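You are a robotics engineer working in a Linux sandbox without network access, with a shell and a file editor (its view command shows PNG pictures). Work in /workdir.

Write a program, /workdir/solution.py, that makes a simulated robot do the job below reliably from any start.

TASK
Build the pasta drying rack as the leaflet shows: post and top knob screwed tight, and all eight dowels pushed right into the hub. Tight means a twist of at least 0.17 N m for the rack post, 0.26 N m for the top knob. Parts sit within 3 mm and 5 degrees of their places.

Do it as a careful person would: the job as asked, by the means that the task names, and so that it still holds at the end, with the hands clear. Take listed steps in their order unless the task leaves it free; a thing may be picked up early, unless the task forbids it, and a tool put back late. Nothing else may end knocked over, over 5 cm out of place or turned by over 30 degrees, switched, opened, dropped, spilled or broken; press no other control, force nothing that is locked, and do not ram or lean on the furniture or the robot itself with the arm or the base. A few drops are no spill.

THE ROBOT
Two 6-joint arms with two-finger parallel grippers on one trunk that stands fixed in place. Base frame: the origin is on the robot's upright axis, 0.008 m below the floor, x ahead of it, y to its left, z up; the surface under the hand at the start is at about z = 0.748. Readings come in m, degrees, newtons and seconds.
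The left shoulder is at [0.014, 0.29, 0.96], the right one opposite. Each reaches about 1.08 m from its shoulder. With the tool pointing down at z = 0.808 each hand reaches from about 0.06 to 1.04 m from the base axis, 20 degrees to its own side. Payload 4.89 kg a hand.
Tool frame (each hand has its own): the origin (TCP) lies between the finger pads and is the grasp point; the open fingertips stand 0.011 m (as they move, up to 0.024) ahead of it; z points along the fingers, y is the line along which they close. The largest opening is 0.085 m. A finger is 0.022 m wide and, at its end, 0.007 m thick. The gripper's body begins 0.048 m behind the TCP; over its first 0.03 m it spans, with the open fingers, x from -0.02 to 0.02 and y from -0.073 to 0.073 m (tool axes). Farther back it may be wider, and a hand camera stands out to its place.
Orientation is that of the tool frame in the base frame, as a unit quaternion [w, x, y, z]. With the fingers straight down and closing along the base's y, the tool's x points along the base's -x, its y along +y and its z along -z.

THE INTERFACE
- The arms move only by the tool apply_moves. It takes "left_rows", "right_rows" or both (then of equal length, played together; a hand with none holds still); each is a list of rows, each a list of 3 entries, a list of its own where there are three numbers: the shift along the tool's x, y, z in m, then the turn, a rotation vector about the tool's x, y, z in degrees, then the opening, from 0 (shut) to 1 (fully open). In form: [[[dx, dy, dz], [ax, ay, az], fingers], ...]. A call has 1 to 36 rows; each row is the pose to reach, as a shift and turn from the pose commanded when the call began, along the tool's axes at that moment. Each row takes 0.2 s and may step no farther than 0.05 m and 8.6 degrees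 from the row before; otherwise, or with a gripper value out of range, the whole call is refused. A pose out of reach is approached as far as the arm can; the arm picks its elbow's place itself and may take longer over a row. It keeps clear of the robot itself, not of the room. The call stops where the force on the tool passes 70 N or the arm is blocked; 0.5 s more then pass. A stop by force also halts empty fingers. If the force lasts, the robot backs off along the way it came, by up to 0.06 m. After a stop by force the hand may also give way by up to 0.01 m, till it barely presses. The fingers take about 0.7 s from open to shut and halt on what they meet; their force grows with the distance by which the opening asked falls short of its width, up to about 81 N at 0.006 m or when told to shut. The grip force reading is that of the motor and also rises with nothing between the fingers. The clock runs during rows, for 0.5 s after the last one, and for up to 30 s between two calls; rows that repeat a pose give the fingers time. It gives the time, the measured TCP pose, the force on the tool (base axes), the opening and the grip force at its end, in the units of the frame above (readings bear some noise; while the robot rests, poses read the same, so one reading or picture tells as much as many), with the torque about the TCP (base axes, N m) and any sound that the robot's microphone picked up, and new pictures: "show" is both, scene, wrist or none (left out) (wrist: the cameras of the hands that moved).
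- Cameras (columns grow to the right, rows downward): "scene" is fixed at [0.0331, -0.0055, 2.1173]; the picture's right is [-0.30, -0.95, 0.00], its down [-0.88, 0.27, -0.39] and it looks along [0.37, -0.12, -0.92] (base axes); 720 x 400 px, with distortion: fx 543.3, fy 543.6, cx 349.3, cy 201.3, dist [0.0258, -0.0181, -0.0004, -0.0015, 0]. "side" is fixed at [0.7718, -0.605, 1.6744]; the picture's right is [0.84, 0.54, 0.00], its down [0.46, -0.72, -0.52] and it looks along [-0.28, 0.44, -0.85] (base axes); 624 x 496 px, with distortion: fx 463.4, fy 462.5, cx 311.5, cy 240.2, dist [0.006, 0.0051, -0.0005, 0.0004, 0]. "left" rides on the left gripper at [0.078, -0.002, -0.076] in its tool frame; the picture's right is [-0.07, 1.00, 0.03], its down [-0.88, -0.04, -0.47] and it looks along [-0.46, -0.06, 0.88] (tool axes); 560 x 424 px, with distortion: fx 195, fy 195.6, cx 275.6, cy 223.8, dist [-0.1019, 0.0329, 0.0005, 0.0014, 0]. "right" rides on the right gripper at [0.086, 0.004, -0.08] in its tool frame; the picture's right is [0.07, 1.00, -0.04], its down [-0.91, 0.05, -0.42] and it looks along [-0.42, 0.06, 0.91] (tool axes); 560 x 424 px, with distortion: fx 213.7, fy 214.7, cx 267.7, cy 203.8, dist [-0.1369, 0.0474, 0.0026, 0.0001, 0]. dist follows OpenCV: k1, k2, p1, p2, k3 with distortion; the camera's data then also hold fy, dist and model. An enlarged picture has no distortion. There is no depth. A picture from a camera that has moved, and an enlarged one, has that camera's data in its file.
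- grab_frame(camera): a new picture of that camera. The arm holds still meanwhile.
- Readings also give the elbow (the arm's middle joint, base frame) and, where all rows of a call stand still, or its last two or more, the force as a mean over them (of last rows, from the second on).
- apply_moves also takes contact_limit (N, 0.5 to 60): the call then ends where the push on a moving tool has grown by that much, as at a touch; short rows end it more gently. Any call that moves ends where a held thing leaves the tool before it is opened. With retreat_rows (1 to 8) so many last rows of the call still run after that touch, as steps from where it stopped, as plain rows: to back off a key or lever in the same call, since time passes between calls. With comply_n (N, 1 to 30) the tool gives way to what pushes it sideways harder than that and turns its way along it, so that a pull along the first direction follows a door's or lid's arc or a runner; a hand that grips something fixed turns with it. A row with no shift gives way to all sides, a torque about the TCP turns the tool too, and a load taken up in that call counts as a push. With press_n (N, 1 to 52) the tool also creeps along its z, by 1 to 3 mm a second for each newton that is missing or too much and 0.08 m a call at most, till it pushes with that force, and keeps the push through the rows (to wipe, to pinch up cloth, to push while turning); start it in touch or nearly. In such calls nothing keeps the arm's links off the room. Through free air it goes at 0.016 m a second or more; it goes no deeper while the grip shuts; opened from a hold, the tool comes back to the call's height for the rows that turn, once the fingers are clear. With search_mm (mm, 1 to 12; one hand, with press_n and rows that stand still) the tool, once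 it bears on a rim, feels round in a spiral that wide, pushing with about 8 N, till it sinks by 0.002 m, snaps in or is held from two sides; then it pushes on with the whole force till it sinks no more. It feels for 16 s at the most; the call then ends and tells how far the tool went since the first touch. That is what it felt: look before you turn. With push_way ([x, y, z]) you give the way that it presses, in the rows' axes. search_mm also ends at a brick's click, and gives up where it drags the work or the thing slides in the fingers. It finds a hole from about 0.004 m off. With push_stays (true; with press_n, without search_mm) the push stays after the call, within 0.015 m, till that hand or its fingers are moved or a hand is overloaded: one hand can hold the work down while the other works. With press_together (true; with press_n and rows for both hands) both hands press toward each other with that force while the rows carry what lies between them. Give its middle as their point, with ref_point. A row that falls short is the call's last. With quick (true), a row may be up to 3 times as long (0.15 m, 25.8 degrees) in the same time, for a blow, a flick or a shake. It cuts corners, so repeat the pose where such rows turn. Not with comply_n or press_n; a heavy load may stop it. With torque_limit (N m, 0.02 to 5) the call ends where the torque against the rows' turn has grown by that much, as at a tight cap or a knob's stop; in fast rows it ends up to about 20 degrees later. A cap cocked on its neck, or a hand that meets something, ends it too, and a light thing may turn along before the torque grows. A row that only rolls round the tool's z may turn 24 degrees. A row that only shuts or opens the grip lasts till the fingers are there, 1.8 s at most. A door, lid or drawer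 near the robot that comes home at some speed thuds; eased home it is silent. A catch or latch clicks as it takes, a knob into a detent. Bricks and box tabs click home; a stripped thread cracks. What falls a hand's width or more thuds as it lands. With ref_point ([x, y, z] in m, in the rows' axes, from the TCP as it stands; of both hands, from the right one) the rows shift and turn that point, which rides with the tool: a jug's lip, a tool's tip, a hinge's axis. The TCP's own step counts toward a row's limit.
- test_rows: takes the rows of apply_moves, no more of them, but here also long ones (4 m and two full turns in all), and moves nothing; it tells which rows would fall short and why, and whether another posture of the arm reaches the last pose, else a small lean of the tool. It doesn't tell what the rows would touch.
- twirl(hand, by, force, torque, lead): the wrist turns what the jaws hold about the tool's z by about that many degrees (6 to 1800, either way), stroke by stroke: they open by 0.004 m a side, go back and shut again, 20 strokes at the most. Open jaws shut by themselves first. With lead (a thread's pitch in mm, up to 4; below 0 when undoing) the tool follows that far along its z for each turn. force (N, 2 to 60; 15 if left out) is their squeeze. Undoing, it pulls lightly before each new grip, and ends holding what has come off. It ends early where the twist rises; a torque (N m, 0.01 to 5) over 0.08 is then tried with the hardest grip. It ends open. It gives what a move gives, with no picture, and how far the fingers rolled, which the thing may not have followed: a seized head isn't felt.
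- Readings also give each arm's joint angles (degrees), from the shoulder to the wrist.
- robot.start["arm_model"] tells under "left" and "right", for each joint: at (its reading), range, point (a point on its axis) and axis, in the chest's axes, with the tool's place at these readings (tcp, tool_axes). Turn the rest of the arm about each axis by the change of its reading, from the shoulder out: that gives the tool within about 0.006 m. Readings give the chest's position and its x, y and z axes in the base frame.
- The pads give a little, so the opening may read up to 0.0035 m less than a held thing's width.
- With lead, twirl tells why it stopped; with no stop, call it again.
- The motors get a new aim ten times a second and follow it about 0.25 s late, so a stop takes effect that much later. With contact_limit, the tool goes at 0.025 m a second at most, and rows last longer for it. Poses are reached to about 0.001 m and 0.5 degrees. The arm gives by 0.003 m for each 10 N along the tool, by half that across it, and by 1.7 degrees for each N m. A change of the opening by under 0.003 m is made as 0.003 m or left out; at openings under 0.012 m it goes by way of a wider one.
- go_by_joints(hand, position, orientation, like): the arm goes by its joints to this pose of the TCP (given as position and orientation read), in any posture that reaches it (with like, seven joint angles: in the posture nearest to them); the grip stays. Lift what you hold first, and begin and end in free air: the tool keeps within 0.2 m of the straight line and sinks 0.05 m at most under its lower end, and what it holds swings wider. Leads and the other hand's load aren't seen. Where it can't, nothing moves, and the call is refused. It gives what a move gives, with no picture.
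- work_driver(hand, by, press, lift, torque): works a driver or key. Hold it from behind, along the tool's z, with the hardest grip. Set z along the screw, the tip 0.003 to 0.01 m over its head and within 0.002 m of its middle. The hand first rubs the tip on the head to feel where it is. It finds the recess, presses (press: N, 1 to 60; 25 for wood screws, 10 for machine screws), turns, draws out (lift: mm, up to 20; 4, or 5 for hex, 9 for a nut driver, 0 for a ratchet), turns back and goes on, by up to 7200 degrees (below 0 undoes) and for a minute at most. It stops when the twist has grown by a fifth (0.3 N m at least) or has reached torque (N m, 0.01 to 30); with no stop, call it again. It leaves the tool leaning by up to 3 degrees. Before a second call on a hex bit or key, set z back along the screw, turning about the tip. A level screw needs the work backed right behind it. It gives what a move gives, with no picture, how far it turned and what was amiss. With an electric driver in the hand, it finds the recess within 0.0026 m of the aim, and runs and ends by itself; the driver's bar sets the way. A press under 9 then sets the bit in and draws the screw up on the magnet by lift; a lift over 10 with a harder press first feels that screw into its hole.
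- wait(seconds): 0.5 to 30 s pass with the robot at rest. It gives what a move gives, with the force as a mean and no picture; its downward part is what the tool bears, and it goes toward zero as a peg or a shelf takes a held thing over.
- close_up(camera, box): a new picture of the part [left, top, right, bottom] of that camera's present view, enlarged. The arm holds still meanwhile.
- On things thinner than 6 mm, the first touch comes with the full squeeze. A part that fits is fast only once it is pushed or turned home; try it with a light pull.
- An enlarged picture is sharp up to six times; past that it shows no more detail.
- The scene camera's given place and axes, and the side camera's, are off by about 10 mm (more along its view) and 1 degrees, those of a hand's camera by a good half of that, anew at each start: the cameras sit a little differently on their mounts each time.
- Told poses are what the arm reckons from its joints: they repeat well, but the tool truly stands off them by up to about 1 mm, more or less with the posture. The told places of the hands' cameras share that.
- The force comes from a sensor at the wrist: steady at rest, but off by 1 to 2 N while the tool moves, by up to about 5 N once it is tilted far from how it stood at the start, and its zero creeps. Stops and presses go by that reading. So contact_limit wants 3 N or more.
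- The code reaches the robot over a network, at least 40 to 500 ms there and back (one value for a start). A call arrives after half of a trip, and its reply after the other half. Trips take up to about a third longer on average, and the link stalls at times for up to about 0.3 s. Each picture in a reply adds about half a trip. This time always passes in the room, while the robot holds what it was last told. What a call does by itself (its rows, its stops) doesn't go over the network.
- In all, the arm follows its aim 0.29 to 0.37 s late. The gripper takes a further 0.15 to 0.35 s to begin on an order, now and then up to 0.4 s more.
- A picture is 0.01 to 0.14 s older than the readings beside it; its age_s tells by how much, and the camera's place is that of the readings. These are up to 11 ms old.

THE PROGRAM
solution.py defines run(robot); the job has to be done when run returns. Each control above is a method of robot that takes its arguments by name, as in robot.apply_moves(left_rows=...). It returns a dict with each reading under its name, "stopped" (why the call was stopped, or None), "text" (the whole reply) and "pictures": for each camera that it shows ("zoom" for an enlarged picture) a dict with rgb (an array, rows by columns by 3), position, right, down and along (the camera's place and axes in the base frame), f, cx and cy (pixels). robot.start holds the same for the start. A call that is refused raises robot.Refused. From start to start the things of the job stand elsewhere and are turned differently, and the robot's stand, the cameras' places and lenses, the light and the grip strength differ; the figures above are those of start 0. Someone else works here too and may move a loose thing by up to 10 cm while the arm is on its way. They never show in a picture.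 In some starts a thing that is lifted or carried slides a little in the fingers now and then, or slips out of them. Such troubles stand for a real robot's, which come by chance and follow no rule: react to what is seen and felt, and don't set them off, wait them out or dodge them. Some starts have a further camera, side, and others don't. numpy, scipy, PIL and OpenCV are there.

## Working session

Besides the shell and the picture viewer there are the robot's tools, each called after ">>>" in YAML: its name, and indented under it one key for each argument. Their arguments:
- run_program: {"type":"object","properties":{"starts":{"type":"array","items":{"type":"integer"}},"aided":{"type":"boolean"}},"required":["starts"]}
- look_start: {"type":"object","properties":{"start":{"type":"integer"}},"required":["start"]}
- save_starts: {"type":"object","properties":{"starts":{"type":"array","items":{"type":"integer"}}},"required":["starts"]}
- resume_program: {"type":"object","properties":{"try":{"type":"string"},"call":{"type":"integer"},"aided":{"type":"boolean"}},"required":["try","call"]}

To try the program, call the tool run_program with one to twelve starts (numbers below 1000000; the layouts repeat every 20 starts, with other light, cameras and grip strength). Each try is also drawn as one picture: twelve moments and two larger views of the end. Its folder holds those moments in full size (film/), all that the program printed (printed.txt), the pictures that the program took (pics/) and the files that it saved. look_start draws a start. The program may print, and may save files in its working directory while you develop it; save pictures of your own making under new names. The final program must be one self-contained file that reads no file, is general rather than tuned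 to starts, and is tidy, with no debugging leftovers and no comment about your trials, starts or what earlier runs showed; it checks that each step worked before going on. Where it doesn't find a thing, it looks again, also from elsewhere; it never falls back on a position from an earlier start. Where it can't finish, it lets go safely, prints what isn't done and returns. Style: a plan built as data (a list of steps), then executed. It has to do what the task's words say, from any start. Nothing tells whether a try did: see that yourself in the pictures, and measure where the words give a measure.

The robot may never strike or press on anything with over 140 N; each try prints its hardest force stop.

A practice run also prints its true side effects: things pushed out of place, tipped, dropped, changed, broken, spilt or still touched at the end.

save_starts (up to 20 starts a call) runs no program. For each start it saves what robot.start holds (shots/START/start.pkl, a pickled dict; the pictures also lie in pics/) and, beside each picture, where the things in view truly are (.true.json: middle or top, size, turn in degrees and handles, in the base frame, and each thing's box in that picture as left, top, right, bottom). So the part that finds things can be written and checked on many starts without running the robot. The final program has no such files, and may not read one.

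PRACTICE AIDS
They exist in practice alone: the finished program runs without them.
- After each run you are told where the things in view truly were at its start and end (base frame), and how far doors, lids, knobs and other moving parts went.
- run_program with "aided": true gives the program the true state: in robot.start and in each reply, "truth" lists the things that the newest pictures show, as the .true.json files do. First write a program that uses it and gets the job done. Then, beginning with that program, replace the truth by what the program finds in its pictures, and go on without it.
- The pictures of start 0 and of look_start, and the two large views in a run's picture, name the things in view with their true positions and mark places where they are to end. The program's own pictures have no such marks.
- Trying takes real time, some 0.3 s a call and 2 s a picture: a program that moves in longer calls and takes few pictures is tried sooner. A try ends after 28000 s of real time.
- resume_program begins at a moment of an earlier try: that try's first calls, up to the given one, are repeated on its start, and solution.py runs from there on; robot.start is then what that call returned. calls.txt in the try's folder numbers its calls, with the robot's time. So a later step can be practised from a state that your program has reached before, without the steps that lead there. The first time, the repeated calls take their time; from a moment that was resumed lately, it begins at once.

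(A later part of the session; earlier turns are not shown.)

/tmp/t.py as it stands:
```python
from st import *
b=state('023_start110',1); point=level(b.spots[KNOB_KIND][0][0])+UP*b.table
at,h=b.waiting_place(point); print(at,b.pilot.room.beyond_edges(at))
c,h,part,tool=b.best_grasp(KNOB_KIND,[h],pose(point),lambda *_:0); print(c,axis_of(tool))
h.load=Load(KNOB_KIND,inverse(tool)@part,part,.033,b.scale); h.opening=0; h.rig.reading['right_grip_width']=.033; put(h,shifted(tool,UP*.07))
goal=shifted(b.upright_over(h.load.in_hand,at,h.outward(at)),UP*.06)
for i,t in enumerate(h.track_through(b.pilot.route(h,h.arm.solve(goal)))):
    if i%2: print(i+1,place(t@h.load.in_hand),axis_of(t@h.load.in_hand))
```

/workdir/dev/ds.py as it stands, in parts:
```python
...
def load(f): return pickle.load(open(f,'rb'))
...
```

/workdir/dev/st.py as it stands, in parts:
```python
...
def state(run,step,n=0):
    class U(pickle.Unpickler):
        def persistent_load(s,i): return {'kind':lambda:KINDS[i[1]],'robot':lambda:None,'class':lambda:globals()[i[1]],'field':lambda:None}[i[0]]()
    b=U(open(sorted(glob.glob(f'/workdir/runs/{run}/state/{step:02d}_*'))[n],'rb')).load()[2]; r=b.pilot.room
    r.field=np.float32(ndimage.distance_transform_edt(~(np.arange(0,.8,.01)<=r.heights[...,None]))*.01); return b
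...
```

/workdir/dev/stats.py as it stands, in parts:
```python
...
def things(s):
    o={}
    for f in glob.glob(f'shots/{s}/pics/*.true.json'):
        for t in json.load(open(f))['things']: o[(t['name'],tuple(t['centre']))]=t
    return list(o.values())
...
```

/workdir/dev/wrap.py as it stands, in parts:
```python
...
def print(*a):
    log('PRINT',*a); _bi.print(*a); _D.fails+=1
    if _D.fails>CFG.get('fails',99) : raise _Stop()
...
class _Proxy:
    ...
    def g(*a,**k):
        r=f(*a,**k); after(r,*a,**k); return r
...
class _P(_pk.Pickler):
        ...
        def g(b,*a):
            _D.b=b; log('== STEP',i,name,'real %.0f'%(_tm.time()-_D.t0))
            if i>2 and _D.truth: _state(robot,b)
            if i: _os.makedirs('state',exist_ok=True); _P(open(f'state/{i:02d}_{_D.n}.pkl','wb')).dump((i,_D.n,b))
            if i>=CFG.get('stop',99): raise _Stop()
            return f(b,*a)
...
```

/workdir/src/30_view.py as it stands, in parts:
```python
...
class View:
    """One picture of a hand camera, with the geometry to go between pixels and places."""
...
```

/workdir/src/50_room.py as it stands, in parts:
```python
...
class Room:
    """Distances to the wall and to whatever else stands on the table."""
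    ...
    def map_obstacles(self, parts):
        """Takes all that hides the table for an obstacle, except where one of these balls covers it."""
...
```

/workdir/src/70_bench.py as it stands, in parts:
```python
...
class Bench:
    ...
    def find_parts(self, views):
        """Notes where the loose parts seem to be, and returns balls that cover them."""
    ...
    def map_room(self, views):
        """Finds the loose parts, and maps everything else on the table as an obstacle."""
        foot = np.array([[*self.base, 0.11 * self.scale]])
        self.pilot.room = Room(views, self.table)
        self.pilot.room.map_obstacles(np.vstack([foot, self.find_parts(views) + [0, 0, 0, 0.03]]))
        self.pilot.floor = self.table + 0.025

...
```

```bash
cd /workdir && cat src/90_plan.py dev/wrap.py dev/st.py dev/p.py dev/sum.py dev/lg.sh
```

```text
# ---------------------------------------------------------------- the steps of the leaflet

@dataclass(frozen=True)
class Thread:
    """A screwed joint: degrees that it surely turns freely, torques needed and aimed at, degrees for each N m."""

    kind: Kind
    free_turn: float
    needed: float
    aimed: float
    windup: float


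POST_THREAD = Thread(POST_KIND, free_turn=1150, needed=0.17, aimed=0.42, windup=8)
KNOB_THREAD = Thread(KNOB_KIND, free_turn=1700, needed=0.26, aimed=0.65, windup=25)


class Builder(Doweller):
    """Each step checks its own result and raises Setback if it has to be tried again."""

    def survey(self):
        views = self.overview()
        self.find_foot(views)
        self.map_room(views)
        for hand in self.hands:
            if not hand.camera.calibrated:
                views += self.calibrate(hand)
        self.map_room(views)

    def move_knob_aside(self):
        if not self.spots[KNOB_KIND]:
            raise Setback("no loose knob is in view")
        point = level(self.spots[KNOB_KIND][0][0]) + UP * self.table
        at, hand = self.waiting_place(point)
        if at is not point:
            load = self.fetch(KNOB_KIND, [hand], lambda *_: 0).load
            self.put_down(hand, self.upright_over(load.in_hand, at, hand.outward(at)) @ load.in_hand)
            self.spots[KNOB_KIND] = [(at, 0)]
            self.locate(KNOB_KIND, [hand], at)

    def set_post(self):
        hand = self.bring(POST_KIND)
        self.lower_on(hand, FOOT_KIND, FOOT_STUD, 0.0055)
        hand.load = None
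        self.note_fitted(POST_KIND)
        hand.grip(hand.width + 0.03)
        hand.play(line(hand.aim, hand.aim @ pose(-UP * 0.08), 0.02))

    def screw_post(self):
        def holding(post, yaw, tilt):
            return pinch(self.along(post, POST_SHOULDER - 0.003), 0.011, yaw, tilt, POST_KIND.waist * self.scale)

        self.screw_tight(POST_THREAD, holding)

    def set_hub(self):
        hand = self.bring(HUB_KIND)
        self.lower_on(hand, POST_KIND, POST_LENGTH, POST_LENGTH - POST_SHOULDER)
        self.hub_yaw = bearing((hand.now @ hand.load.in_hand)[:3, 0])
        self.note_fitted(HUB_KIND)
        self.let_go(hand, HUB_KIND.headroom)

    def fit_dowel(self):
        if self.started is None:
            self.insert_dowel()
        if self.started is not None:
            self.press_dowel()

    def set_knob(self):
        """Sets the knob on the post's stud, turns it, and pulls lightly to feel that the thread has caught."""
        hand = self.bring(KNOB_KIND)
        self.lower_on(hand, HUB_KIND, POST_LENGTH - POST_SHOULDER, 0.0015)
        about = place(hand.now @ hand.load.in_hand)
        stance = Stance(hand, 0, shifted(hand.aim, -UP * 0.001), about, *self.pilot.sweep(hand, [hand.aim], about))
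        stance.swing_to(max(stance.low, -170), 8, THREAD_PITCH * self.scale)
        hand.glide(shifted(hand.aim, UP * 0.001))
        zero = hand.weigh()[0]
        hand.glide(shifted(hand.aim, UP * 0.003), 0.001)
        pull = (zero - hand.weigh()[0])[2]
        hand.glide(shifted(hand.aim, -UP * 0.003), 0.001)
        if pull < 2:
            raise Setback("the knob has not caught the thread")
        self.turned_by[KNOB_KIND] = -stance.angle
        self.note_fitted(KNOB_KIND)
        self.let_go(hand, KNOB_KIND.headroom)

    def screw_knob(self):
        self.screw_tight(KNOB_THREAD, functools.partial(self.hold_on, KNOB_KIND))

    def clear_hands(self):
        self.rest(*self.hands)

    def free_hands(self):
        """Lets go of the rack, and puts a part that is still carried back on the table."""
        self.team = None
        for hand in sorted(self.hands, key=lambda hand: not hand.load):
            if hand.load and not hand.load.engaged and not hand.feel(self.raised(hand, 0.06), 0.004, 8):
                self.put_down(hand, hand.load.source)
            elif norm(place(hand.now) - place(hand.rest)) > 0.02:
                self.let_go(hand, POST_KIND.headroom)
            self.rest(hand)

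    def recover(self):
        self.free_hands()
        if all(hand.camera.calibrated for hand in self.hands):
            views = self.overview()
            self.find_foot(views)
            self.outline_rack()
            self.find_parts(views)


# ---------------------------------------------------------------- the plan

PLAN = [
    ("find the parts", Builder.survey),
    ("put the top knob where the dowels will not overhang it", Builder.move_knob_aside),
    ("stand the post on the foot's stud", Builder.set_post),
    ("screw the post tight", Builder.screw_post),
    ("slide the hub onto the post", Builder.set_hub),
    *[(f"push dowel {number} into the hub", Builder.fit_dowel) for number in range(1, 9)],
    ("let go of the hub", Builder.release_hub),
    ("start the top knob on its thread", Builder.set_knob),
    ("screw the top knob tight", Builder.screw_knob),
    ("take the hands away", Builder.clear_hands),
]
ATTEMPTS = 6


def succeeds(robot, name, *actions):
    try:
        for action in actions:
            action()
    except (Setback, robot.Refused) as trouble:
        print(f"Trying to {name}: {trouble}")
        return False
    return True


def run(robot):
    builder = Builder(robot)
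    for number, (name, step) in enumerate(PLAN):
        action = functools.partial(step, builder)
        tries = [[action]] + [[builder.recover, action]] * (ATTEMPTS - 1)
        if not any(succeeds(robot, name, *actions) for actions in tries):
            any(succeeds(robot, "let go", builder.free_hands) for _ in range(3))
            print("Not done: " + "; ".join(name for name, _ in PLAN[number:]))
            return
    print("The rack is built.")


# ======== development wrapper (not part of the final program)
import pickle as _pk, time as _tm, traceback as _tb, os as _os, builtins as _bi, sys as _sys
np.set_printoptions(precision=3,suppress=True,linewidth=200)
class _D: n=0; fit=0; f=None; t0=_tm.time(); clock=0; truth=[]; b=None; fails=0
def log(*a):
    _D.f=_D.f or open('log.txt','w'); _bi.print(f'[{_D.n} {_D.clock:.0f}s]',*a,file=_D.f,flush=True)
def print(*a):
    log('PRINT',*a); _bi.print(*a); _D.fails+=1
    if _D.fails>CFG.get('fails',99) : raise _Stop()
class _Stop(Exception): pass
class _Proxy:
    def __init__(s,r): s._r=r; s.start=r.start; s.Refused=r.Refused
    def __getattr__(s,name):
        def call(**k):
            r=getattr(s._r,name)(**k); _D.n+=1; _D.clock=r.get('clock',_D.clock)
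            if r.get('truth'): _D.truth=r['truth']
            if name=='apply_moves':
                extra=[l[:150] for l in r['text'].split('\n') if l and not l.startswith(('left_','right_','chest','clock','left joints','right joints'))]
                if extra: log('  note',extra)
                who=[f.name for f in _tb.extract_stack()]
                for h in('left','right'):
                    if h+'_rows' in k and set(who)&set(CFG.get('trace',())): log('   ',who[-4],h[0],len(k[h+'_rows']),r[h+'_position'],'Z',(Rotation.from_quat(np.roll(r[h+'_orientation'],-1)).as_matrix()[:2,2]*57.3).round(1),'F',r[h+'_ft_force'],'T',r[h+'_ft_torque'],'w',r[h+'_grip_width'],r[h+'_gripper_force'])
            return r
        return call
_fit=fit
def fit(sights,spread,reach):
    x,sup=_fit(sights,spread,reach); _D.last=(sights,x,sup)
    who=[f.name for f in _tb.extract_stack() if f.name in('calibrate','locate','fetch','sight_rack','sight_load','press_dowel')][-1:]
    key=(id(sights[0].view),id(sights[0].shape)); 
    if key!=getattr(_D,'key',None): _D.key=key; _D.best=-1; _D.fit+=1
    if sup>_D.best:
        _D.best=sup; q=sights[0]; im=q.view.rgb.copy(); ok=(np.abs(q.misfit(x))<1+0.0003*q.density)&(q.trust>0.3)
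        for p,o in zip(q.pixels_at(x),ok): cv2.circle(im,tuple(np.rint(p*16).astype(int).tolist()),16,(0,255,255) if o else (255,0,0),-1,cv2.LINE_AA,4)
        cv2.putText(im,'%.2f'%sup,(3,32),0,.5,(255,255,0)); _os.makedirs('fits',exist_ok=True); cv2.imwrite(f'fits/{_D.n:03d}_{"".join(who)}.jpg',im[...,::-1])
    return x,sup
_NAMES={'foot':'marble foot','post':'rack post','hub':'rack hub','dowel':'drying dowel','knob':'top knob'}
def _err(b,kind,part):
    c=b.along(part,(0.032 if kind.name=='foot' else kind.length)/2); T=[t for t in _D.truth if t['name']==_NAMES[kind.name]]
    s=f'{kind.name} at {(c*1000).round().astype(int)} ax {axis_of(part)} sup {_D.best:.2f}'
    if T: t=min(T,key=lambda t:norm(c-t['centre'])); s+=f" err {((c-t['centre'])*1000).round(1)} true yaw {t['yaw']} tilt {t['tilt']}"
    return s
def _hook(cls,name,after):
    if not hasattr(cls,name): return
    f=getattr(cls,name)
    def g(*a,**k):
        r=f(*a,**k); after(r,*a,**k); return r
    setattr(cls,name,g)
_hook(Bench,'locate',lambda r,b,kind,*a,**k:log('locate',_err(b,kind,r[0])))
_hook(Bench,'fetch',lambda r,b,*a,**k:log('fetched',r.side,'w',r.width,'in_hand',place(r.load.in_hand)*1000,axis_of(r.load.in_hand)))
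_hook(Bench,'calibrate',lambda r,b,h:log('calibrated',h.side,place(h.camera.correction)*1000,'s %.4f'%b.scale,_err(b,FOOT_KIND,pose(b.base))))
_hook(Bench,'find_parts',lambda r,b,v:log('spots',{k.name:[tuple((p[:2]*1000).round().astype(int).tolist()) for p,*_ in s] for k,s in b.spots.items()}))
_hook(Bench,'map_room',lambda r,b,v:cv2.imwrite('room.png',(b.pilot.room.heights.clip(0,1)**.5*255).astype(np.uint8)[::-1,::-1]))
_hook(Builder,'sight_rack',lambda r,b,h,kind,*a,**k:log('rack',h.side,_err(b,kind,r),'yaw %.1f'%b.hub_yaw))
_hook(Builder,'sight_load',lambda r,b,h,*a,**k:log('load',_err(b,h.load.kind,r),'in_hand',place(h.load.in_hand)*1000,axis_of(h.load.in_hand)))
_hook(Builder,'take_stance',lambda r,b,s,*a,**k:log('stance',s.hand.side,'tilt',s.tilt,s.low,s.high))
_hook(Builder,'screw_down',lambda r,b,s,t:log('screw_down turned',b.turned_by[t.kind]))
_hook(Builder,'tighten',lambda r,*a,**k:log('tighten',r))
_hook(Stance,'twist',lambda r,s,z:log('   twist %.2f at %.1f'%(r,s.angle),(s.hand.wrench()-z)[0].round(1)))
def _team(r,b,*a):
    if b.team is not getattr(_D,'team',None): _D.team=b.team; log('team way %.0f'%bearing(b.team.way),'offset',b.team.offset*1000)
_hook(Builder,'form_team',_team)
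_hook(Builder,'push',lambda r,b,w,t,*a,**k:log('pushed %.1f of %.1f sliding %.0f home %s'%(r.gone*1000,t*1000,r.sliding,r.home)))
def _route(r,p,h,e):
    c=max(p.crowding(h,np.linspace(a,b,30)).max() for a,b in zip(r,r[1:]))
    if c>0.6: log('  route',h.side,len(r),'crowding %.2f'%c,'ends',p.crowding(h,[r[0],r[-1]]))
_hook(Pilot,'route',_route)
def _grasps(r,b,kind,hands,part,onward,top=None):
    if top: log('grasp cost %.2f'%r[0],r[1].side,'z',axis_of(r[3]).round(2))
_hook(Bench,'best_grasp',_grasps)
_KINDS={k.name:k for k in(FOOT_KIND,POST_KIND,HUB_KIND,DOWEL_KIND,KNOB_KIND)}
class _P(_pk.Pickler):
    def persistent_id(s,o):
        if isinstance(o,Kind): return ('kind',o.name)
        if isinstance(o,_Proxy): return ('robot',0)
        if isinstance(o,type) and globals().get(o.__name__) is o: return ('class',o.__name__)
        if isinstance(o,TopView) or isinstance(o,np.ndarray) and o.size>1e6: return ('field',0)
def _state(robot,b):
    T=robot.grab_frame(camera='side' if 'side' in robot.start['pictures'] else 'scene').get('truth') or []; _D.n+=1
    g=lambda n:[t for t in T if t['name']==n]; s=' '.join(f"{n[-4:]} {(np.array(t['centre'])*1000).round().astype(int)} y{t['yaw']:.0f} t{t['tilt']}" for n in('marble foot','rack post','rack hub','top knob') for t in g(n))
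    log('TRUE',s)
    for h in g('rack hub'):
        D=[(np.array(t['centre'])-h['centre']) for t in g('drying dowel')]
        log('DOWELS',sorted((round((bearing(d)-h['yaw'])/45)%8,round(float(norm(level(d))-.096*b.scale)*1000,1),round(float(d[2]+.008*b.scale)*1000,1)) for d in D if norm(d)<.13 and h['centre'][2]>.9))
_run=run
def run(robot):
    global PLAN,Builder
    px=_Proxy(robot); B=Builder; first=0
    if CFG.get('state'):
        class U(_pk.Unpickler):
            def persistent_load(s,i): return {'kind':lambda:_KINDS[i[1]],'robot':lambda:px,'class':lambda:globals()[i[1]],'field':lambda:None}[i[0]]()
        first,_D.n,b=U(open(CFG['state'],'rb')).load(); r=b.pilot.room
        r.field=np.float32(ndimage.distance_transform_edt(~(np.arange(0,.8,.01)<=r.heights[...,None]))*.01); Builder=lambda r:b
    def stepper(i,name,f):
        def g(b,*a):
            _D.b=b; log('== STEP',i,name,'real %.0f'%(_tm.time()-_D.t0))
            if i>2 and _D.truth: _state(robot,b)
            if i: _os.makedirs('state',exist_ok=True); _P(open(f'state/{i:02d}_{_D.n}.pkl','wb')).dump((i,_D.n,b))
            if i>=CFG.get('stop',99): raise _Stop()
            return f(b,*a)
        return g
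    PLAN=[(p[0],stepper(i,*p[:2]),*p[2:]) for i,p in enumerate(PLAN)][first:]
    try:
        if 'experiment' in globals(): experiment(b if CFG.get('state') else B(px),px)
        else: _run(px)
    except _Stop: pass
    except Exception: log(_tb.format_exc()); _bi.print('CRASH')
    log('END real %.0f'%(_tm.time()-_D.t0))
# load a saved Builder state offline
import sys,glob,pickle; sys.path.insert(0,'/workdir/dev')
for f in sorted(glob.glob('/workdir/src/*.py')): exec(open(f).read())
np.set_printoptions(precision=3,suppress=True,linewidth=200)
KINDS={k.name:k for k in(FOOT_KIND,POST_KIND,HUB_KIND,DOWEL_KIND,KNOB_KIND)}
def state(run,step,n=0):
    class U(pickle.Unpickler):
        def persistent_load(s,i): return {'kind':lambda:KINDS[i[1]],'robot':lambda:None,'class':lambda:globals()[i[1]],'field':lambda:None}[i[0]]()
    b=U(open(sorted(glob.glob(f'/workdir/runs/{run}/state/{step:02d}_*'))[n],'rb')).load()[2]; r=b.pilot.room
    r.field=np.float32(ndimage.distance_transform_edt(~(np.arange(0,.8,.01)<=r.heights[...,None]))*.01); return b
def put(h,tool):
    h.rig.reading[h.side+'_position']=place(tool); h.rig.reading[h.side+'_orientation']=np.roll(Rotation.from_matrix(tool[:3,:3]).as_quat(),1); h.aim=tool
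import re
def sub(path, old, new, count=1):
    s=open(path).read()
    assert s.count(old)>=1, (path, old[:60])
    assert count==0 or s.count(old)==count, (path, old[:60], s.count(old))
    open(path,'w').write(s.replace(old,new))
def between(path, a, b, new):
    s=open(path).read()
    i=s.index(a); k=s.index(b,i+1) if b else len(s)
    open(path,'w').write(s[:i]+new+s[k:])
import sys,re,glob
for d in sorted(glob.glob(f'/workdir/runs/{sys.argv[1]}*')):
    L=open(d+'/log.txt').read().split('\n'); g=lambda k:[l for l in L if k in l]
    num=lambda l:l[1:].split()[0]
    out=d.split('start')[1]+' s'+''.join(re.findall(r' s (\d\.\d\d)',' '.join(g('calibrated')))[-1:])
    out+=' turned '+','.join(l.split()[-1].split('.')[0] for l in g('screw_down t'))+' T '+','.join(l.split()[-1][:4] for l in g('] tighten'))
    P=[re.search(r'pushed (\S+) of (\S+) sliding (\d+) home (\w)',l).groups()+(num(l),) for l in g('pushed')]
    out+=' fr '+'/'.join(map(str,(min(int(p[2]) for p in P),max(int(p[2]) for p in P)))) if P else ''
    out+=' nothome '+' '.join(f'{p[4]}:{p[0]}/{p[1]}' for p in P if p[3]=='F')+f' n{len(P)}'
    c=[float(l.split('cost ')[1].split()[0]) for l in g('grasp cost')]; out+=f' maxcost {max(c,default=0):.1f}'
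    out+=' routes '+' '.join(num(l)+':'+l.split('crowding ')[1].split()[0] for l in g('  route') if num(l) not in '012' and float(l.split('crowding ')[1].split()[0])>2)
    S={}
    for l in g(' sup '):
        m=re.search(r'\] (locate|load|rack) (?:left |right )?(\w+) .* sup (\S+)',l)
        if m: S.setdefault(m[1][:3]+m[2][0],[]).append(float(m[3]))
    out+=' sup '+' '.join(f'{k}{min(v):.2f}' for k,v in S.items() if min(v)<0.72)
    print(out)
    D=g('DOWELS')
    if D and len(sys.argv)>2:
        v=eval(D[-1].split('DOWELS')[1]); print('    out',[x[1] for x in v],'dz',[x[2] for x in v])
    for l in g('note'):
        if 'changed by as much' not in l: print('    ',l[:170])
#!/bin/bash
# lg.sh run from to [width]
awk -v a=$2 -v b=$3 '{n=substr($1,2)+0; if(n>=a&&n<=b)print}' /workdir/runs/$1/log.txt | sed 's/, / /g; s/  */ /g; s/np.float64//g' | cut -c1-${4:-170}
```

```bash
cd /workdir && cat dev/t.py dev/room_check.py dev/plan_check.py dev/e_drop.py; ls runs; ls runs/023_start110 runs/023_start110/pics | head -70; df -h . | tail -1
```

```text
from plan_check import *
import plan_check as pc, dataclasses
for s in range(20):
    b,g=make(s); out=f'{s} '
    b.fetch=lambda kind,hands,onward:b.best_grasp(kind,hands,b.part,onward)
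    b.note_fitted(POST_KIND); b.note_fitted(HUB_KIND)
    hub, reach = b.along(b.seat_of(HUB_KIND), HOLE_HEIGHT), 0.17 * b.scale
    b.pilot.rack=np.vstack([b.pilot.rack,[[*(hub + heading(yaw) * reach*k), 0.013] for yaw in range(0, 360, 15) for k in(1,.7)]])
    t=g('top knob')[0]; b.part=pose(level(np.array(t['centre']))+UP*b.table); d=place(b.part)-b.base
    out+=f'r {norm(d):.2f} at {bearing(d):.0f} tilt {t["tilt"]} '
    for tilts in (TOP_TILTS,(-45,-55)):
        object.__setattr__(KNOB_KIND,'tilts',tilts)
        r=b.bring(KNOB_KIND); out+=f'| {r[0]:.1f}{r[1].side[0]}{np.degrees(np.arccos(-r[3][2,2])):.0f} '
    print(out,flush=True)
print({(t['name'],t['tilt']) for s in range(60) for t in things(s) if t['name'] in('top knob','rack hub')})
import sys; sys.path.insert(0,'/workdir/dev')
from dv import *
ims=[]
for s in (100,101,102,103):
    d,rig,V=open_ds(f'runs/018_start{s}/data.pkl'); out=calibrate_ds(d,V)
    class R: start=d['start']
    b=Builder(R); b.base,b.scale=out['r']
    views=[v for k,v in V.items() if np.any(v.distortion)]
    if s==100: print([k for k,v in V.items() if np.any(v.distortion)])
    views=[v for v in views if place(v.eye)[2]>1.0][:10]
    b.map_room(views); r=b.pilot.room
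    print(s,len(views),[(t['name'],t['size'][2],round(r.heights[tuple(np.rint((t['centre']-r.corner)[:2]/.01).astype(int))],2)) for t in d['truth'] if not any(w in t['name'] for w in('rack','dowel','cradle','foot','knob'))])
    im=cv2.cvtColor((r.heights.clip(0,.4)/.4*255).astype(np.uint8),cv2.COLOR_GRAY2BGR)
    for p in r.free_places: im[tuple(np.rint((p-r.corner)[:2]/.01).astype(int))]=(0,255,0)
    ims.append(im[::-1,::-1])
cv2.imwrite('viz/a.png',cv2.resize(np.vstack([np.hstack(ims[:2]),np.hstack(ims[2:])]),None,fx=2,fy=2,interpolation=0))
# offline check of grasp / team / stance planning on true layouts
import sys,glob,pickle; sys.path.insert(0,'/workdir/dev')
from stats import things
for f in sorted(glob.glob('/workdir/src/*.py')): exec(open(f).read())
np.set_printoptions(precision=2,suppress=True,linewidth=200)
def make(s):
    class R: start=pickle.load(open(f'shots/{s}/start.pkl','rb'))
    b=Builder(R); T=things(s); g=lambda n:[t for t in T if t['name']==n]
    b.scale=g('rack post')[0]['size'][2]/0.269; b.base=np.array(g('marble foot')[0]['centre'])-UP*0.016*b.scale
    b.pilot.floor=b.table+0.025
    room=Room.__new__(Room); ground=level_grid([0.7,0,b.table],(0.7,1.1),0.01); room.corner=ground[0,0]; H=-np.ones(ground.shape[:2])
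    for t in T:
        if t['name'] in('marble foot','rack hub','top knob','rack post','drying dowel') or 'cradle' in t['name']: continue
        loc=(ground-t['centre'])@rotation(UP*t['yaw']); H[(np.abs(loc[...,:2])<np.array(t['size'][:2])/2+0.03).all(-1)&(norm(loc[...,:2])<max(t['size'][:2])/2+.03)]=0.29
    room.heights=H; room.field=np.float32(ndimage.distance_transform_edt(~(np.arange(0,.8,.01)<=H[...,None]))*.01); b.pilot.room=room
    return b,g
def draw(b,r,kind,name):
    cost,h,part,tool=r; o=b.rig.other(h)
    im=np.full((420,900,3),255,np.uint8); S=400
    top=lambda p:(int(260-p[1]*S),int(410-p[0]*S)); side=lambda p:(int(500+p[0]*S),int(410-(p[2]-b.table)*S))
    H=b.pilot.room.heights
    for i,k in np.argwhere(H>0): cv2.circle(im,top(b.pilot.room.corner+[i*.01,k*.01,0]),2,(190,190,190),-1)
    sets=[(np.column_stack([c[0],rr]),col) for (c,rr),col in((h.arm.balls(h.arm.solve(tool),GRIPPER_BALLS),(255,0,0)),(o.arm.balls(o.angles if kind is DOWEL_KIND else o.rest_angles,GRIPPER_BALLS),(0,0,255)))]+[(b.pilot.rack,(0,140,0))]
    if kind is DOWEL_KIND:
        q=h.arm.solve(b.carrying_to(b.facing_seat(b.team.way,0),inverse(tool)@part)); c,rr=h.arm.balls(q,GRIPPER_BALLS); sets.append((np.column_stack([c[0],rr]),(255,170,0)))
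    for B,col in sets:
        for x in B:
            for pr in(top,side): cv2.circle(im,pr(x),int(x[3]*S),col,1,cv2.LINE_AA)
    cv2.putText(im,name+' %.1f'%cost,(5,20),0,.7,(0,0,0)); cv2.imwrite(f'/workdir/viz/pc_{name}.png',im[...,::-1])
if __name__=='__main__':
  for s in map(int,sys.argv[1:]):
    b,g=make(s); out=f'{s} '
    b.fetch=lambda kind,hands,onward:b.best_grasp(kind,hands,b.part,onward)
    t=g('rack post')[0]; w=heading(t['yaw']+90); b.part=pose(t['centre']-w*0.1345*b.scale,axes_along(w,UP)); r=b.bring(POST_KIND); out+=f'post {r[0]:.1f}{r[1].side[0]}{np.degrees(np.arccos(-r[3][2,2])):.0f} '
    b.note_fitted(POST_KIND)
    try: st=b.turning_stance(POST_KIND,lambda y,t:pinch(b.along(b.seat_of(POST_KIND),0.221),0.011,y,t,0.03)); out+=f'turn {st.hand.side[0]}{st.tilt} {st.low},{st.high} | '
    except Setback as e: out+=str(e)
    t=g('rack hub')[0]; b.part=pose(level(np.array(t['centre']))+UP*b.table); r=b.bring(HUB_KIND); out+=f'hub {r[0]:.1f}{r[1].side[0]}{np.degrees(np.arccos(-r[3][2,2])):.0f} | '
    b.note_fitted(HUB_KIND)
    b.spots[DOWEL_KIND]=[(np.array(t['centre']),t['yaw']+90) for t in g('drying dowel')]
    for i in range(8):
        try:
            h,n=b.choose_dowel()
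            if not b.team or b.team.pusher is not h:
                b.team=b.plan_team(h); st=b.team.holder; out+=f'[{h.side[0]} t{st.tilt} {st.low},{st.high}] '
        except Setback as e: out+=str(e); break
        free=[k for k in range(8) if k not in b.filled]; cw=[k for k in free if all((k-o)%2==0 for o in b.filled)]
        miss=lambda k:wrap(bearing(-b.team.way)-b.hub_yaw-45*k); hole=min(cw or free,key=lambda k:abs(miss(k))); b.hub_yaw+=miss(hole); b.outline_rack()
        p,y=b.spots[DOWEL_KIND].pop(n); o=st.hand; saved=dict(b.rig.reading)
        b.rig.reading[o.side+'_position']=place(st.tool); b.rig.reading[o.side+'_orientation']=np.roll(Rotation.from_matrix(st.tool[:3,:3]).as_quat(),1)
        r=b.best_grasp(DOWEL_KIND,[h],b.lying_poses(DOWEL_KIND,p+UP,p,y)[0],b.pushing_strain); out+=f'{r[0]:.1f}/{np.degrees(np.arccos(-r[3][2,2])):.0f} '
        if r[0]>2: draw(b,r,DOWEL_KIND,f'{s}_d{i}')
        b.filled.add(hole); b.note_fitted(DOWEL_KIND)
    b.note_fitted(KNOB_KIND)
    try: st=b.turning_stance(KNOB_KIND,lambda y,t:b.hold_on(KNOB_KIND,shifted(b.seat_of(KNOB_KIND),UP*.007),y,t)); out+=f'turn {st.hand.side[0]}{st.tilt} {st.low},{st.high}'
    except Setback as e: out+=str(e)
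    print(out,flush=True)
def experiment(b,robot):
    b.survey(); rng=np.random.default_rng(int(b.base[0]*1e5)); data=[]
    def truth(): return robot.grab_frame(camera='scene')['truth']
    def drop(kind,n):
        hands=b.hands; before=[t['centre'] for t in truth() if t['name']==_NAMES[kind.name]]
        h=b.fetch(kind,hands,lambda *_:0); step=(0.04,0.015)[n%2]; H=rng.uniform(0.0,0.25)
        way=unit(unit(level(b.base-place(h.aim)))+UP); p0=shifted(h.aim,UP*H); h.move(p0)
        rows=h.rows([shifted(p0,way*step*k) for k in range(1,7)])
        for r in rows[1:]: r[2]=(h.width+0.012)/0.085
        h.load=None; h.opening=h.width+0.012; b.rig.reading=robot.apply_moves(**{h.side+'_rows':rows}); h.aim=h.now
        at=place(p0)+way*step*3; b.rest(h); robot.wait(seconds=4)
        T=[t for t in truth() if t['name']==_NAMES[kind.name] and min([norm(np.array(t['centre'])-c) for c in before]+[1])>0.003]
        log('DROP',kind.name,'h %.2f'%(at[2]-b.table),'v',step*5,[('d %.2f'%norm(level(t['centre']-at)),'z %.0f'%((t['centre'][2]-b.table)*1000),'tilt',t['tilt']) for t in T] or 'GONE')
        for t in T:
            try:
                p=np.array(t['centre']); hand,tool=b.hover_pose(hands,p); b.pilot.travel(hand,tool); V=[hand.picture(),hand.close_up([p+(kind.length/2+.02)*heading(y) for y in range(0,360,45)])]
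                b.pilot.travel(hand,pose(p+UP*.13,leaning(hand.outward(p)+60))); V.append(hand.close_up([p+(kind.length/2+.02)*heading(y) for y in range(0,360,45)])); b.rest(hand)
                data.append(dict(kind=kind.name,truth=t,base=b.base,scale=b.scale,views=[{**{k:x for k,x in v.__dict__.items() if k!='camera'},'correction':v.camera.correction} for v in V])); _pk.dump(data,open('drops.pkl','wb'))
            except Setback as e: log('ERR',e)
        return T
    for kind in (KNOB_KIND,HUB_KIND):
        for n in range(1,7):
            try: T=drop(kind,n)
            except Setback as e: log('ERR',e); b.free_hands(); break
            if not T or T[0]['tilt']>5 or T[0]['centre'][2]>b.table+.025: break
            b.spots[kind]=[(np.array(T[0]['centre']),0)]
    for n,kind in enumerate([DOWEL_KIND]*8+[POST_KIND]):
        try: drop(kind,n)
        except Setback as e: log('ERR',e); b.free_hands(); b.spots[kind]=b.spots[kind][1:]
002_start1
003_start9
004_start0
005_start0
006_start0
007_start0
008_start0
009_start0
010_start0
011_start0
012_start0
013_start0
014_start0
015_start0
018_start100
018_start101
018_start102
018_start103
019_start100
020_start100
021_start100
021_start101
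022_start100
022_start101
023_start102
023_start103
023_start104
023_start105
023_start107
023_start110
023_start113
023_start116
024_start110
025_start102
025_start103
025_start104
025_start107
025_start116
runs/023_start110:
calls.txt
film
film.png
fits
log.txt
pics
printed.txt
room.png
solution.py
state

runs/023_start110/pics:
000_left.json
000_left.png
000_right.json
000_right.png
000_scene.json
000_scene.png
000_side.json
000_side.png
002_right.json
002_right.png
005_left.json
005_left.png
007_left.json
007_left.png
011_right.json
011_right.png
016_zoom.json
016_zoom.png
017_left.json
017_left.png
019_zoom.json
019_zoom.png
021_zoom.json
021_zoom.png
024_zoom.json
024_zoom.png
026_zoom.json
026_zoom.png
027_left.json
027_left.png
031_zoom.json
031_zoom.png
032_right.json
032_right.png
035_zoom.json
035_zoom.png
037_zoom.json
037_zoom.png
040_zoom.json
040_zoom.png
042_zoom.json
042_zoom.png
043_right.json
043_right.png
046_right.json
046_right.png
047_zoom.json
047_zoom.png
050_zoom.json
050_zoom.png
062_right.json
062_right.png
063_left.json
063_left.png
065_left.json
065_left.png
069_right.json
/dev/vda        252G  3.2G   78G   4% /
```

```bash
cd /workdir && cat > dev/room_check.py <<'E'
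# offline check of the room map on the wide pictures of earlier runs
from st import *
from stats import things
import json,os,time
def wide_views(run,b,upto=44):
    V=[]
    for f in sorted(glob.glob(f'/workdir/runs/{run}/pics/*_*.json')):
        n,side=os.path.basename(f)[:-5].split('_')
        if int(n)>upto or side not in('left','right'): continue
        p=json.load(open(f)); p['rgb']=cv2.imread(f[:-5]+'.png')[...,::-1].copy()
        V.append(View(p,b.hands[side=='right'].camera,0.085))
    return V
if __name__=='__main__':
  ims=[]
  for run in sys.argv[1:]:
    b=state(run,1); s=int(run.split('start')[1]); views=wide_views(run,b)
    t0=time.time(); b.map_room(views); r=b.pilot.room
    H=r.heights; lab,n=ndimage.label((H>0)&(H<.5))
    print(run,len(views),'%.1fs'%(time.time()-t0),[(tuple((r.corner[:2]+np.argwhere(lab==k).mean(0)*.01).round(2).tolist()),sorted(set(H[lab==k].round(2).tolist()))) for k in range(1,n+1)])
    im=cv2.cvtColor((r.heights.clip(0,.4)/.4*255).astype(np.uint8),cv2.COLOR_GRAY2BGR)
    for p in r.free_places: im[tuple(np.rint((p-r.corner)[:2]/.01).astype(int))]=(0,255,0)
    ims.append(im[::-1,::-1])
  while len(ims)%2: ims.append(ims[0]*0)
  cv2.imwrite('/workdir/viz/a.png',cv2.resize(np.vstack([np.hstack(ims[k:k+2]) for k in range(0,len(ims),2)]),None,fx=2,fy=2,interpolation=0))
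E
cd dev && python3 room_check.py 023_start110 023_start102 023_start103 023_start104; cat ../runs/023_start110/pics/002_right.json; ls ../runs/023_start110/state
```

```text
023_start110 10 8.0s [((0.97, -0.89), [0.29]), ((0.74, 0.92), [0.29]), ((0.66, -0.31), [0.17]), ((1.01, 0.22), [0.29]), ((1.16, -0.26), [0.29]), ((1.11, -0.46), [0.29])]
023_start102 10 8.0s [((0.52, -0.77), [0.29]), ((0.64, -1.04), [0.29]), ((0.88, 0.78), [0.29]), ((0.81, -0.6), [0.29]), ((0.91, -0.08), [0.29])]
023_start103 10 7.7s [((0.47, -0.49), [0.29]), ((0.84, -0.87), [0.29]), ((0.72, 0.95), [0.29]), ((0.91, 0.29), [0.29])]
023_start104 9 7.8s [((0.94, -0.85), [0.29]), ((0.71, 0.97), [0.29]), ((0.95, 0.34), [0.29])]
{"position": [0.3991, -0.4978, 1.2731], "right": [0.0291, 0.9992, 0.0296], "down": [0.8672, -0.04, 0.4963], "along": [0.4971, 0.0112, -0.8676], "f": 193.0, "cx": 273.1, "cy": 207.5, "fy": 193.3, "dist": [-0.1414, 0.0292, 0.0008, -0.0009, 0], "model": "radial", "age_s": 0.082}01_35.pkl
01_56.pkl
01_64.pkl
01_72.pkl
01_80.pkl
01_88.pkl
```

View /workdir/runs/023_start110/pics/000_scene.png

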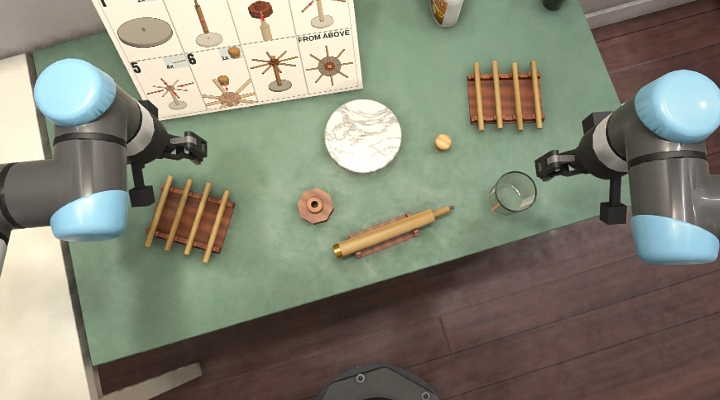

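```bash
cd /workdir/dev && cat stats.py | head -20; python3 - <<'E'
from room_check import *
for run in '022_start100 022_start101 023_start102 023_start103 023_start104 023_start105 023_start107 023_start110 023_start113 023_start116'.split():
    b=state(run,1); s=int(run.split('start')[1]); views=wide_views(run,b)
    r=Room(views,b.table); b.pilot.room=r
    foot = np.array([[*b.base, 0.11 * b.scale]])
    hs=[]
    old=r.height_over
    def ho(g):
        h=old(g); hs.append((tuple(g.mean(0)[:2].round(2).tolist()),len(g),round(h,2))); return h
    r.height_over=ho
    r.map_obstacles(np.vstack([foot, b.find_parts(views) + [0, 0, 0, 0.03]]))
    print(run,hs)
E
```

```text
import pickle, numpy as np, json, glob
np.set_printoptions(precision=3,suppress=True,linewidth=200)
def things(s):
    o={}
    for f in glob.glob(f'shots/{s}/pics/*.true.json'):
        for t in json.load(open(f))['things']: o[(t['name'],tuple(t['centre']))]=t
    return list(o.values())
if __name__=='__main__':
    parts=('marble foot','rack hub','top knob','rack post','drying dowel'); near={}; S=[]; tilts=set(); noside=0; rel={}
    for s in range(60):
        T=things(s); d=pickle.load(open(f'shots/{s}/start.pkl','rb')); g=lambda n:[t for t in T if t['name']==n]
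        f=g('marble foot')[0]; S.append([g('rack post')[0]['size'][2]/0.269,f['foot_top_z'][0],d['pictures']['left']['f'],d['pictures']['right']['f'],*(d['pictures']['left']['position']-d['left_position']),*d['chest position']])
        noside+='side' not in d['pictures']
        if s%20 in(0,13): print(s,[(t['name'][:9],t['centre'][:2],t['yaw']) for t in T if t['name']!='drying dowel'],f['size'])
        for t in T:
            tilts.add((t['name'],t['tilt']))
            rel.setdefault(t['name'],[]).append(np.subtract(t['centre'],f['centre'])[:2])
            if t['name'] not in parts and 'cradle' not in t['name'] and t['name']!='leaflet':
                for p in T:
                    if p['name'] in parts: near.setdefault(p['name'],[]).append((round(float(np.linalg.norm(np.subtract(t['centre'],p['centre'])[:2])),3),t['name'][:6],s))
022_start100 [((0.6, -0.7), 69, 0.29), ((0.74, -0.61), 62, 0.29), ((0.79, -0.73), 8, 0.29), ((0.9, 0.04), 851, 0.29)]
022_start101 [((0.9, -0.32), 145, 0.29), ((0.98, 0.1), 1233, 0.29), ((1.03, -0.39), 6, 0.29), ((1.08, -0.27), 4, 0.29)]
023_start102 [((0.52, -0.77), 82, 0.29), ((0.81, -0.6), 218, 0.29), ((0.91, -0.08), 1014, 0.29)]
023_start103 [((0.47, -0.49), 51, 0.29), ((0.91, 0.29), 1028, 0.29)]
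023_start104 [((0.95, 0.34), 1016, 0.29)]
023_start105 [((0.89, -0.11), 43, np.float64(0.11)), ((0.95, 0.24), 899, 0.29)]
023_start107 [((0.76, -0.28), 69, np.float64(0.2)), ((0.93, 0.41), 1110, 0.29)]
023_start110 [((0.66, -0.31), 68, np.float64(0.17)), ((1.01, 0.22), 1255, 0.29), ((1.15, -0.26), 210, 0.29), ((1.11, -0.46), 43, 0.29)]
023_start113 [((1.1, 0.29), 1022, 0.29), ((1.14, -0.07), 71, 0.29)]
023_start116 [((0.44, 0.57), 35, 0.29), ((0.95, 0.41), 1209, 0.29), ((0.93, -0.4), 77, 0.29)]
```

```bash
cd /workdir && python3 - <<'E'
import cv2,numpy as np
ims=[cv2.imread(f'runs/{r}/pics/000_scene.png') for r in '022_start100 022_start101 023_start102 023_start103 023_start104 023_start105 023_start107 023_start113 023_start116'.split()]
cv2.imwrite('viz/a.png',cv2.resize(np.vstack([np.hstack(ims[k:k+3]) for k in (0,3,6)]),None,fx=.66,fy=.66,interpolation=cv2.INTER_AREA))
E
```

```text
(no output)
```

View /workdir/viz/a.png

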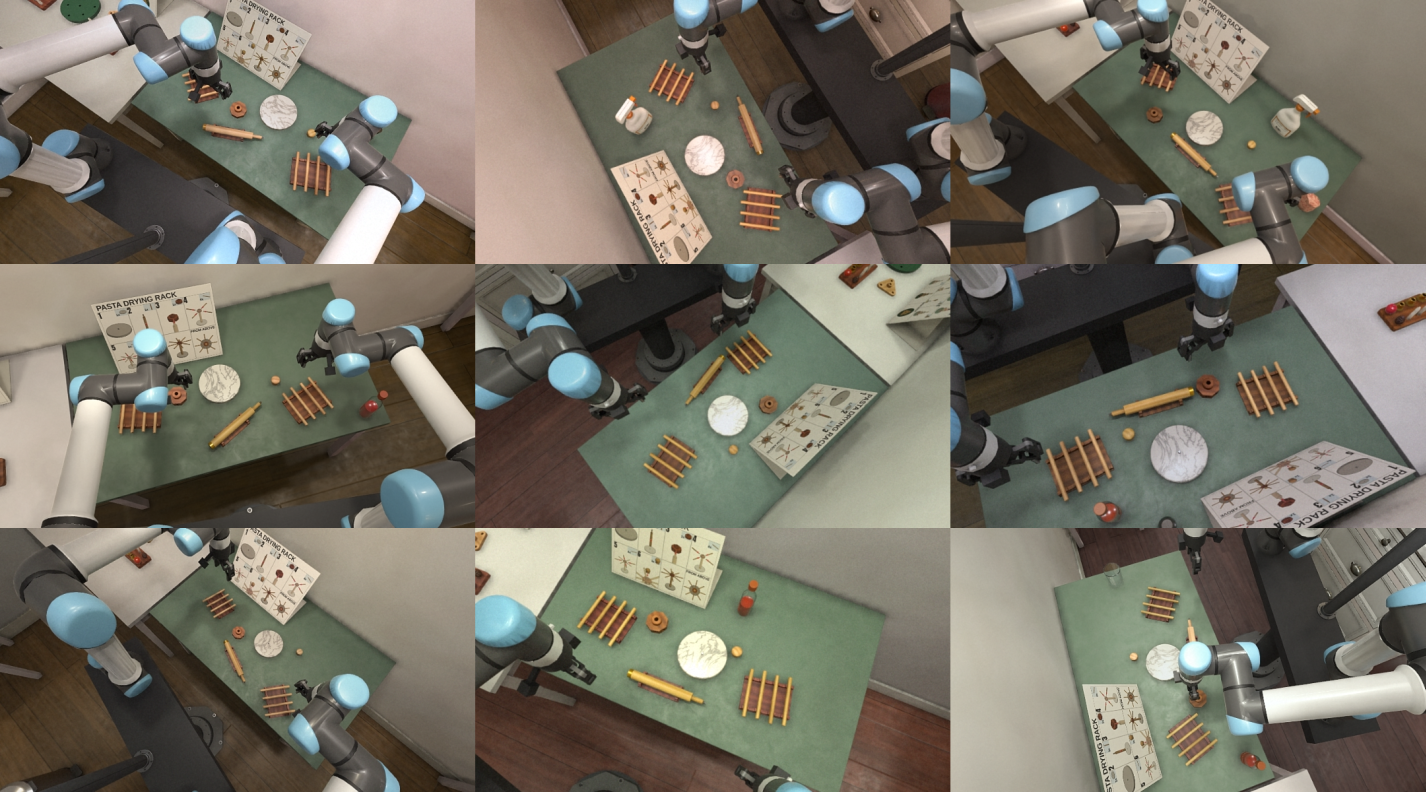

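```bash
cd /workdir && python3 - <<'E'
import sys; sys.path.insert(0,'dev')
from stats import things
for s in range(60):
    T=[t for t in things(s) if not any(w in t['name'] for w in('rack','dowel','cradle','foot','knob','leaflet'))]
    if s%20 in(5,7): print(s,[(t['name'],t['centre'][:2],t['size']) for t in T])
import cv2,numpy as np,glob
F=[f for f in sorted(glob.glob('runs/023_start105/pics/0[0-4]*_right.png'))]
print(F)
ims=[cv2.imread(f) for f in F[:4]]
cv2.imwrite('viz/a.png',np.vstack([np.hstack(ims[:2]),np.hstack(ims[2:4])]))
E
```

```text
5 [('chilli oil bottle', [0.776, -0.229], [0.05, 0.05, 0.202])]
7 [('pink salt rock', [0.742, -0.272], [0.078, 0.057, 0.108])]
25 [('chilli oil bottle', [0.776, -0.229], [0.05, 0.05, 0.202]), ('balsamic bottle', [0.875, -0.106], [0.05, 0.05, 0.151])]
27 [('pink salt rock', [0.742, -0.272], [0.078, 0.057, 0.108])]
45 [('chilli oil bottle', [0.776, -0.229], [0.05, 0.05, 0.202])]
47 [('pink salt rock', [0.742, -0.272], [0.078, 0.057, 0.108])]
['runs/023_start105/pics/000_right.png', 'runs/023_start105/pics/002_right.png', 'runs/023_start105/pics/011_right.png', 'runs/023_start105/pics/034_right.png', 'runs/023_start105/pics/045_right.png', 'runs/023_start105/pics/048_right.png']
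```

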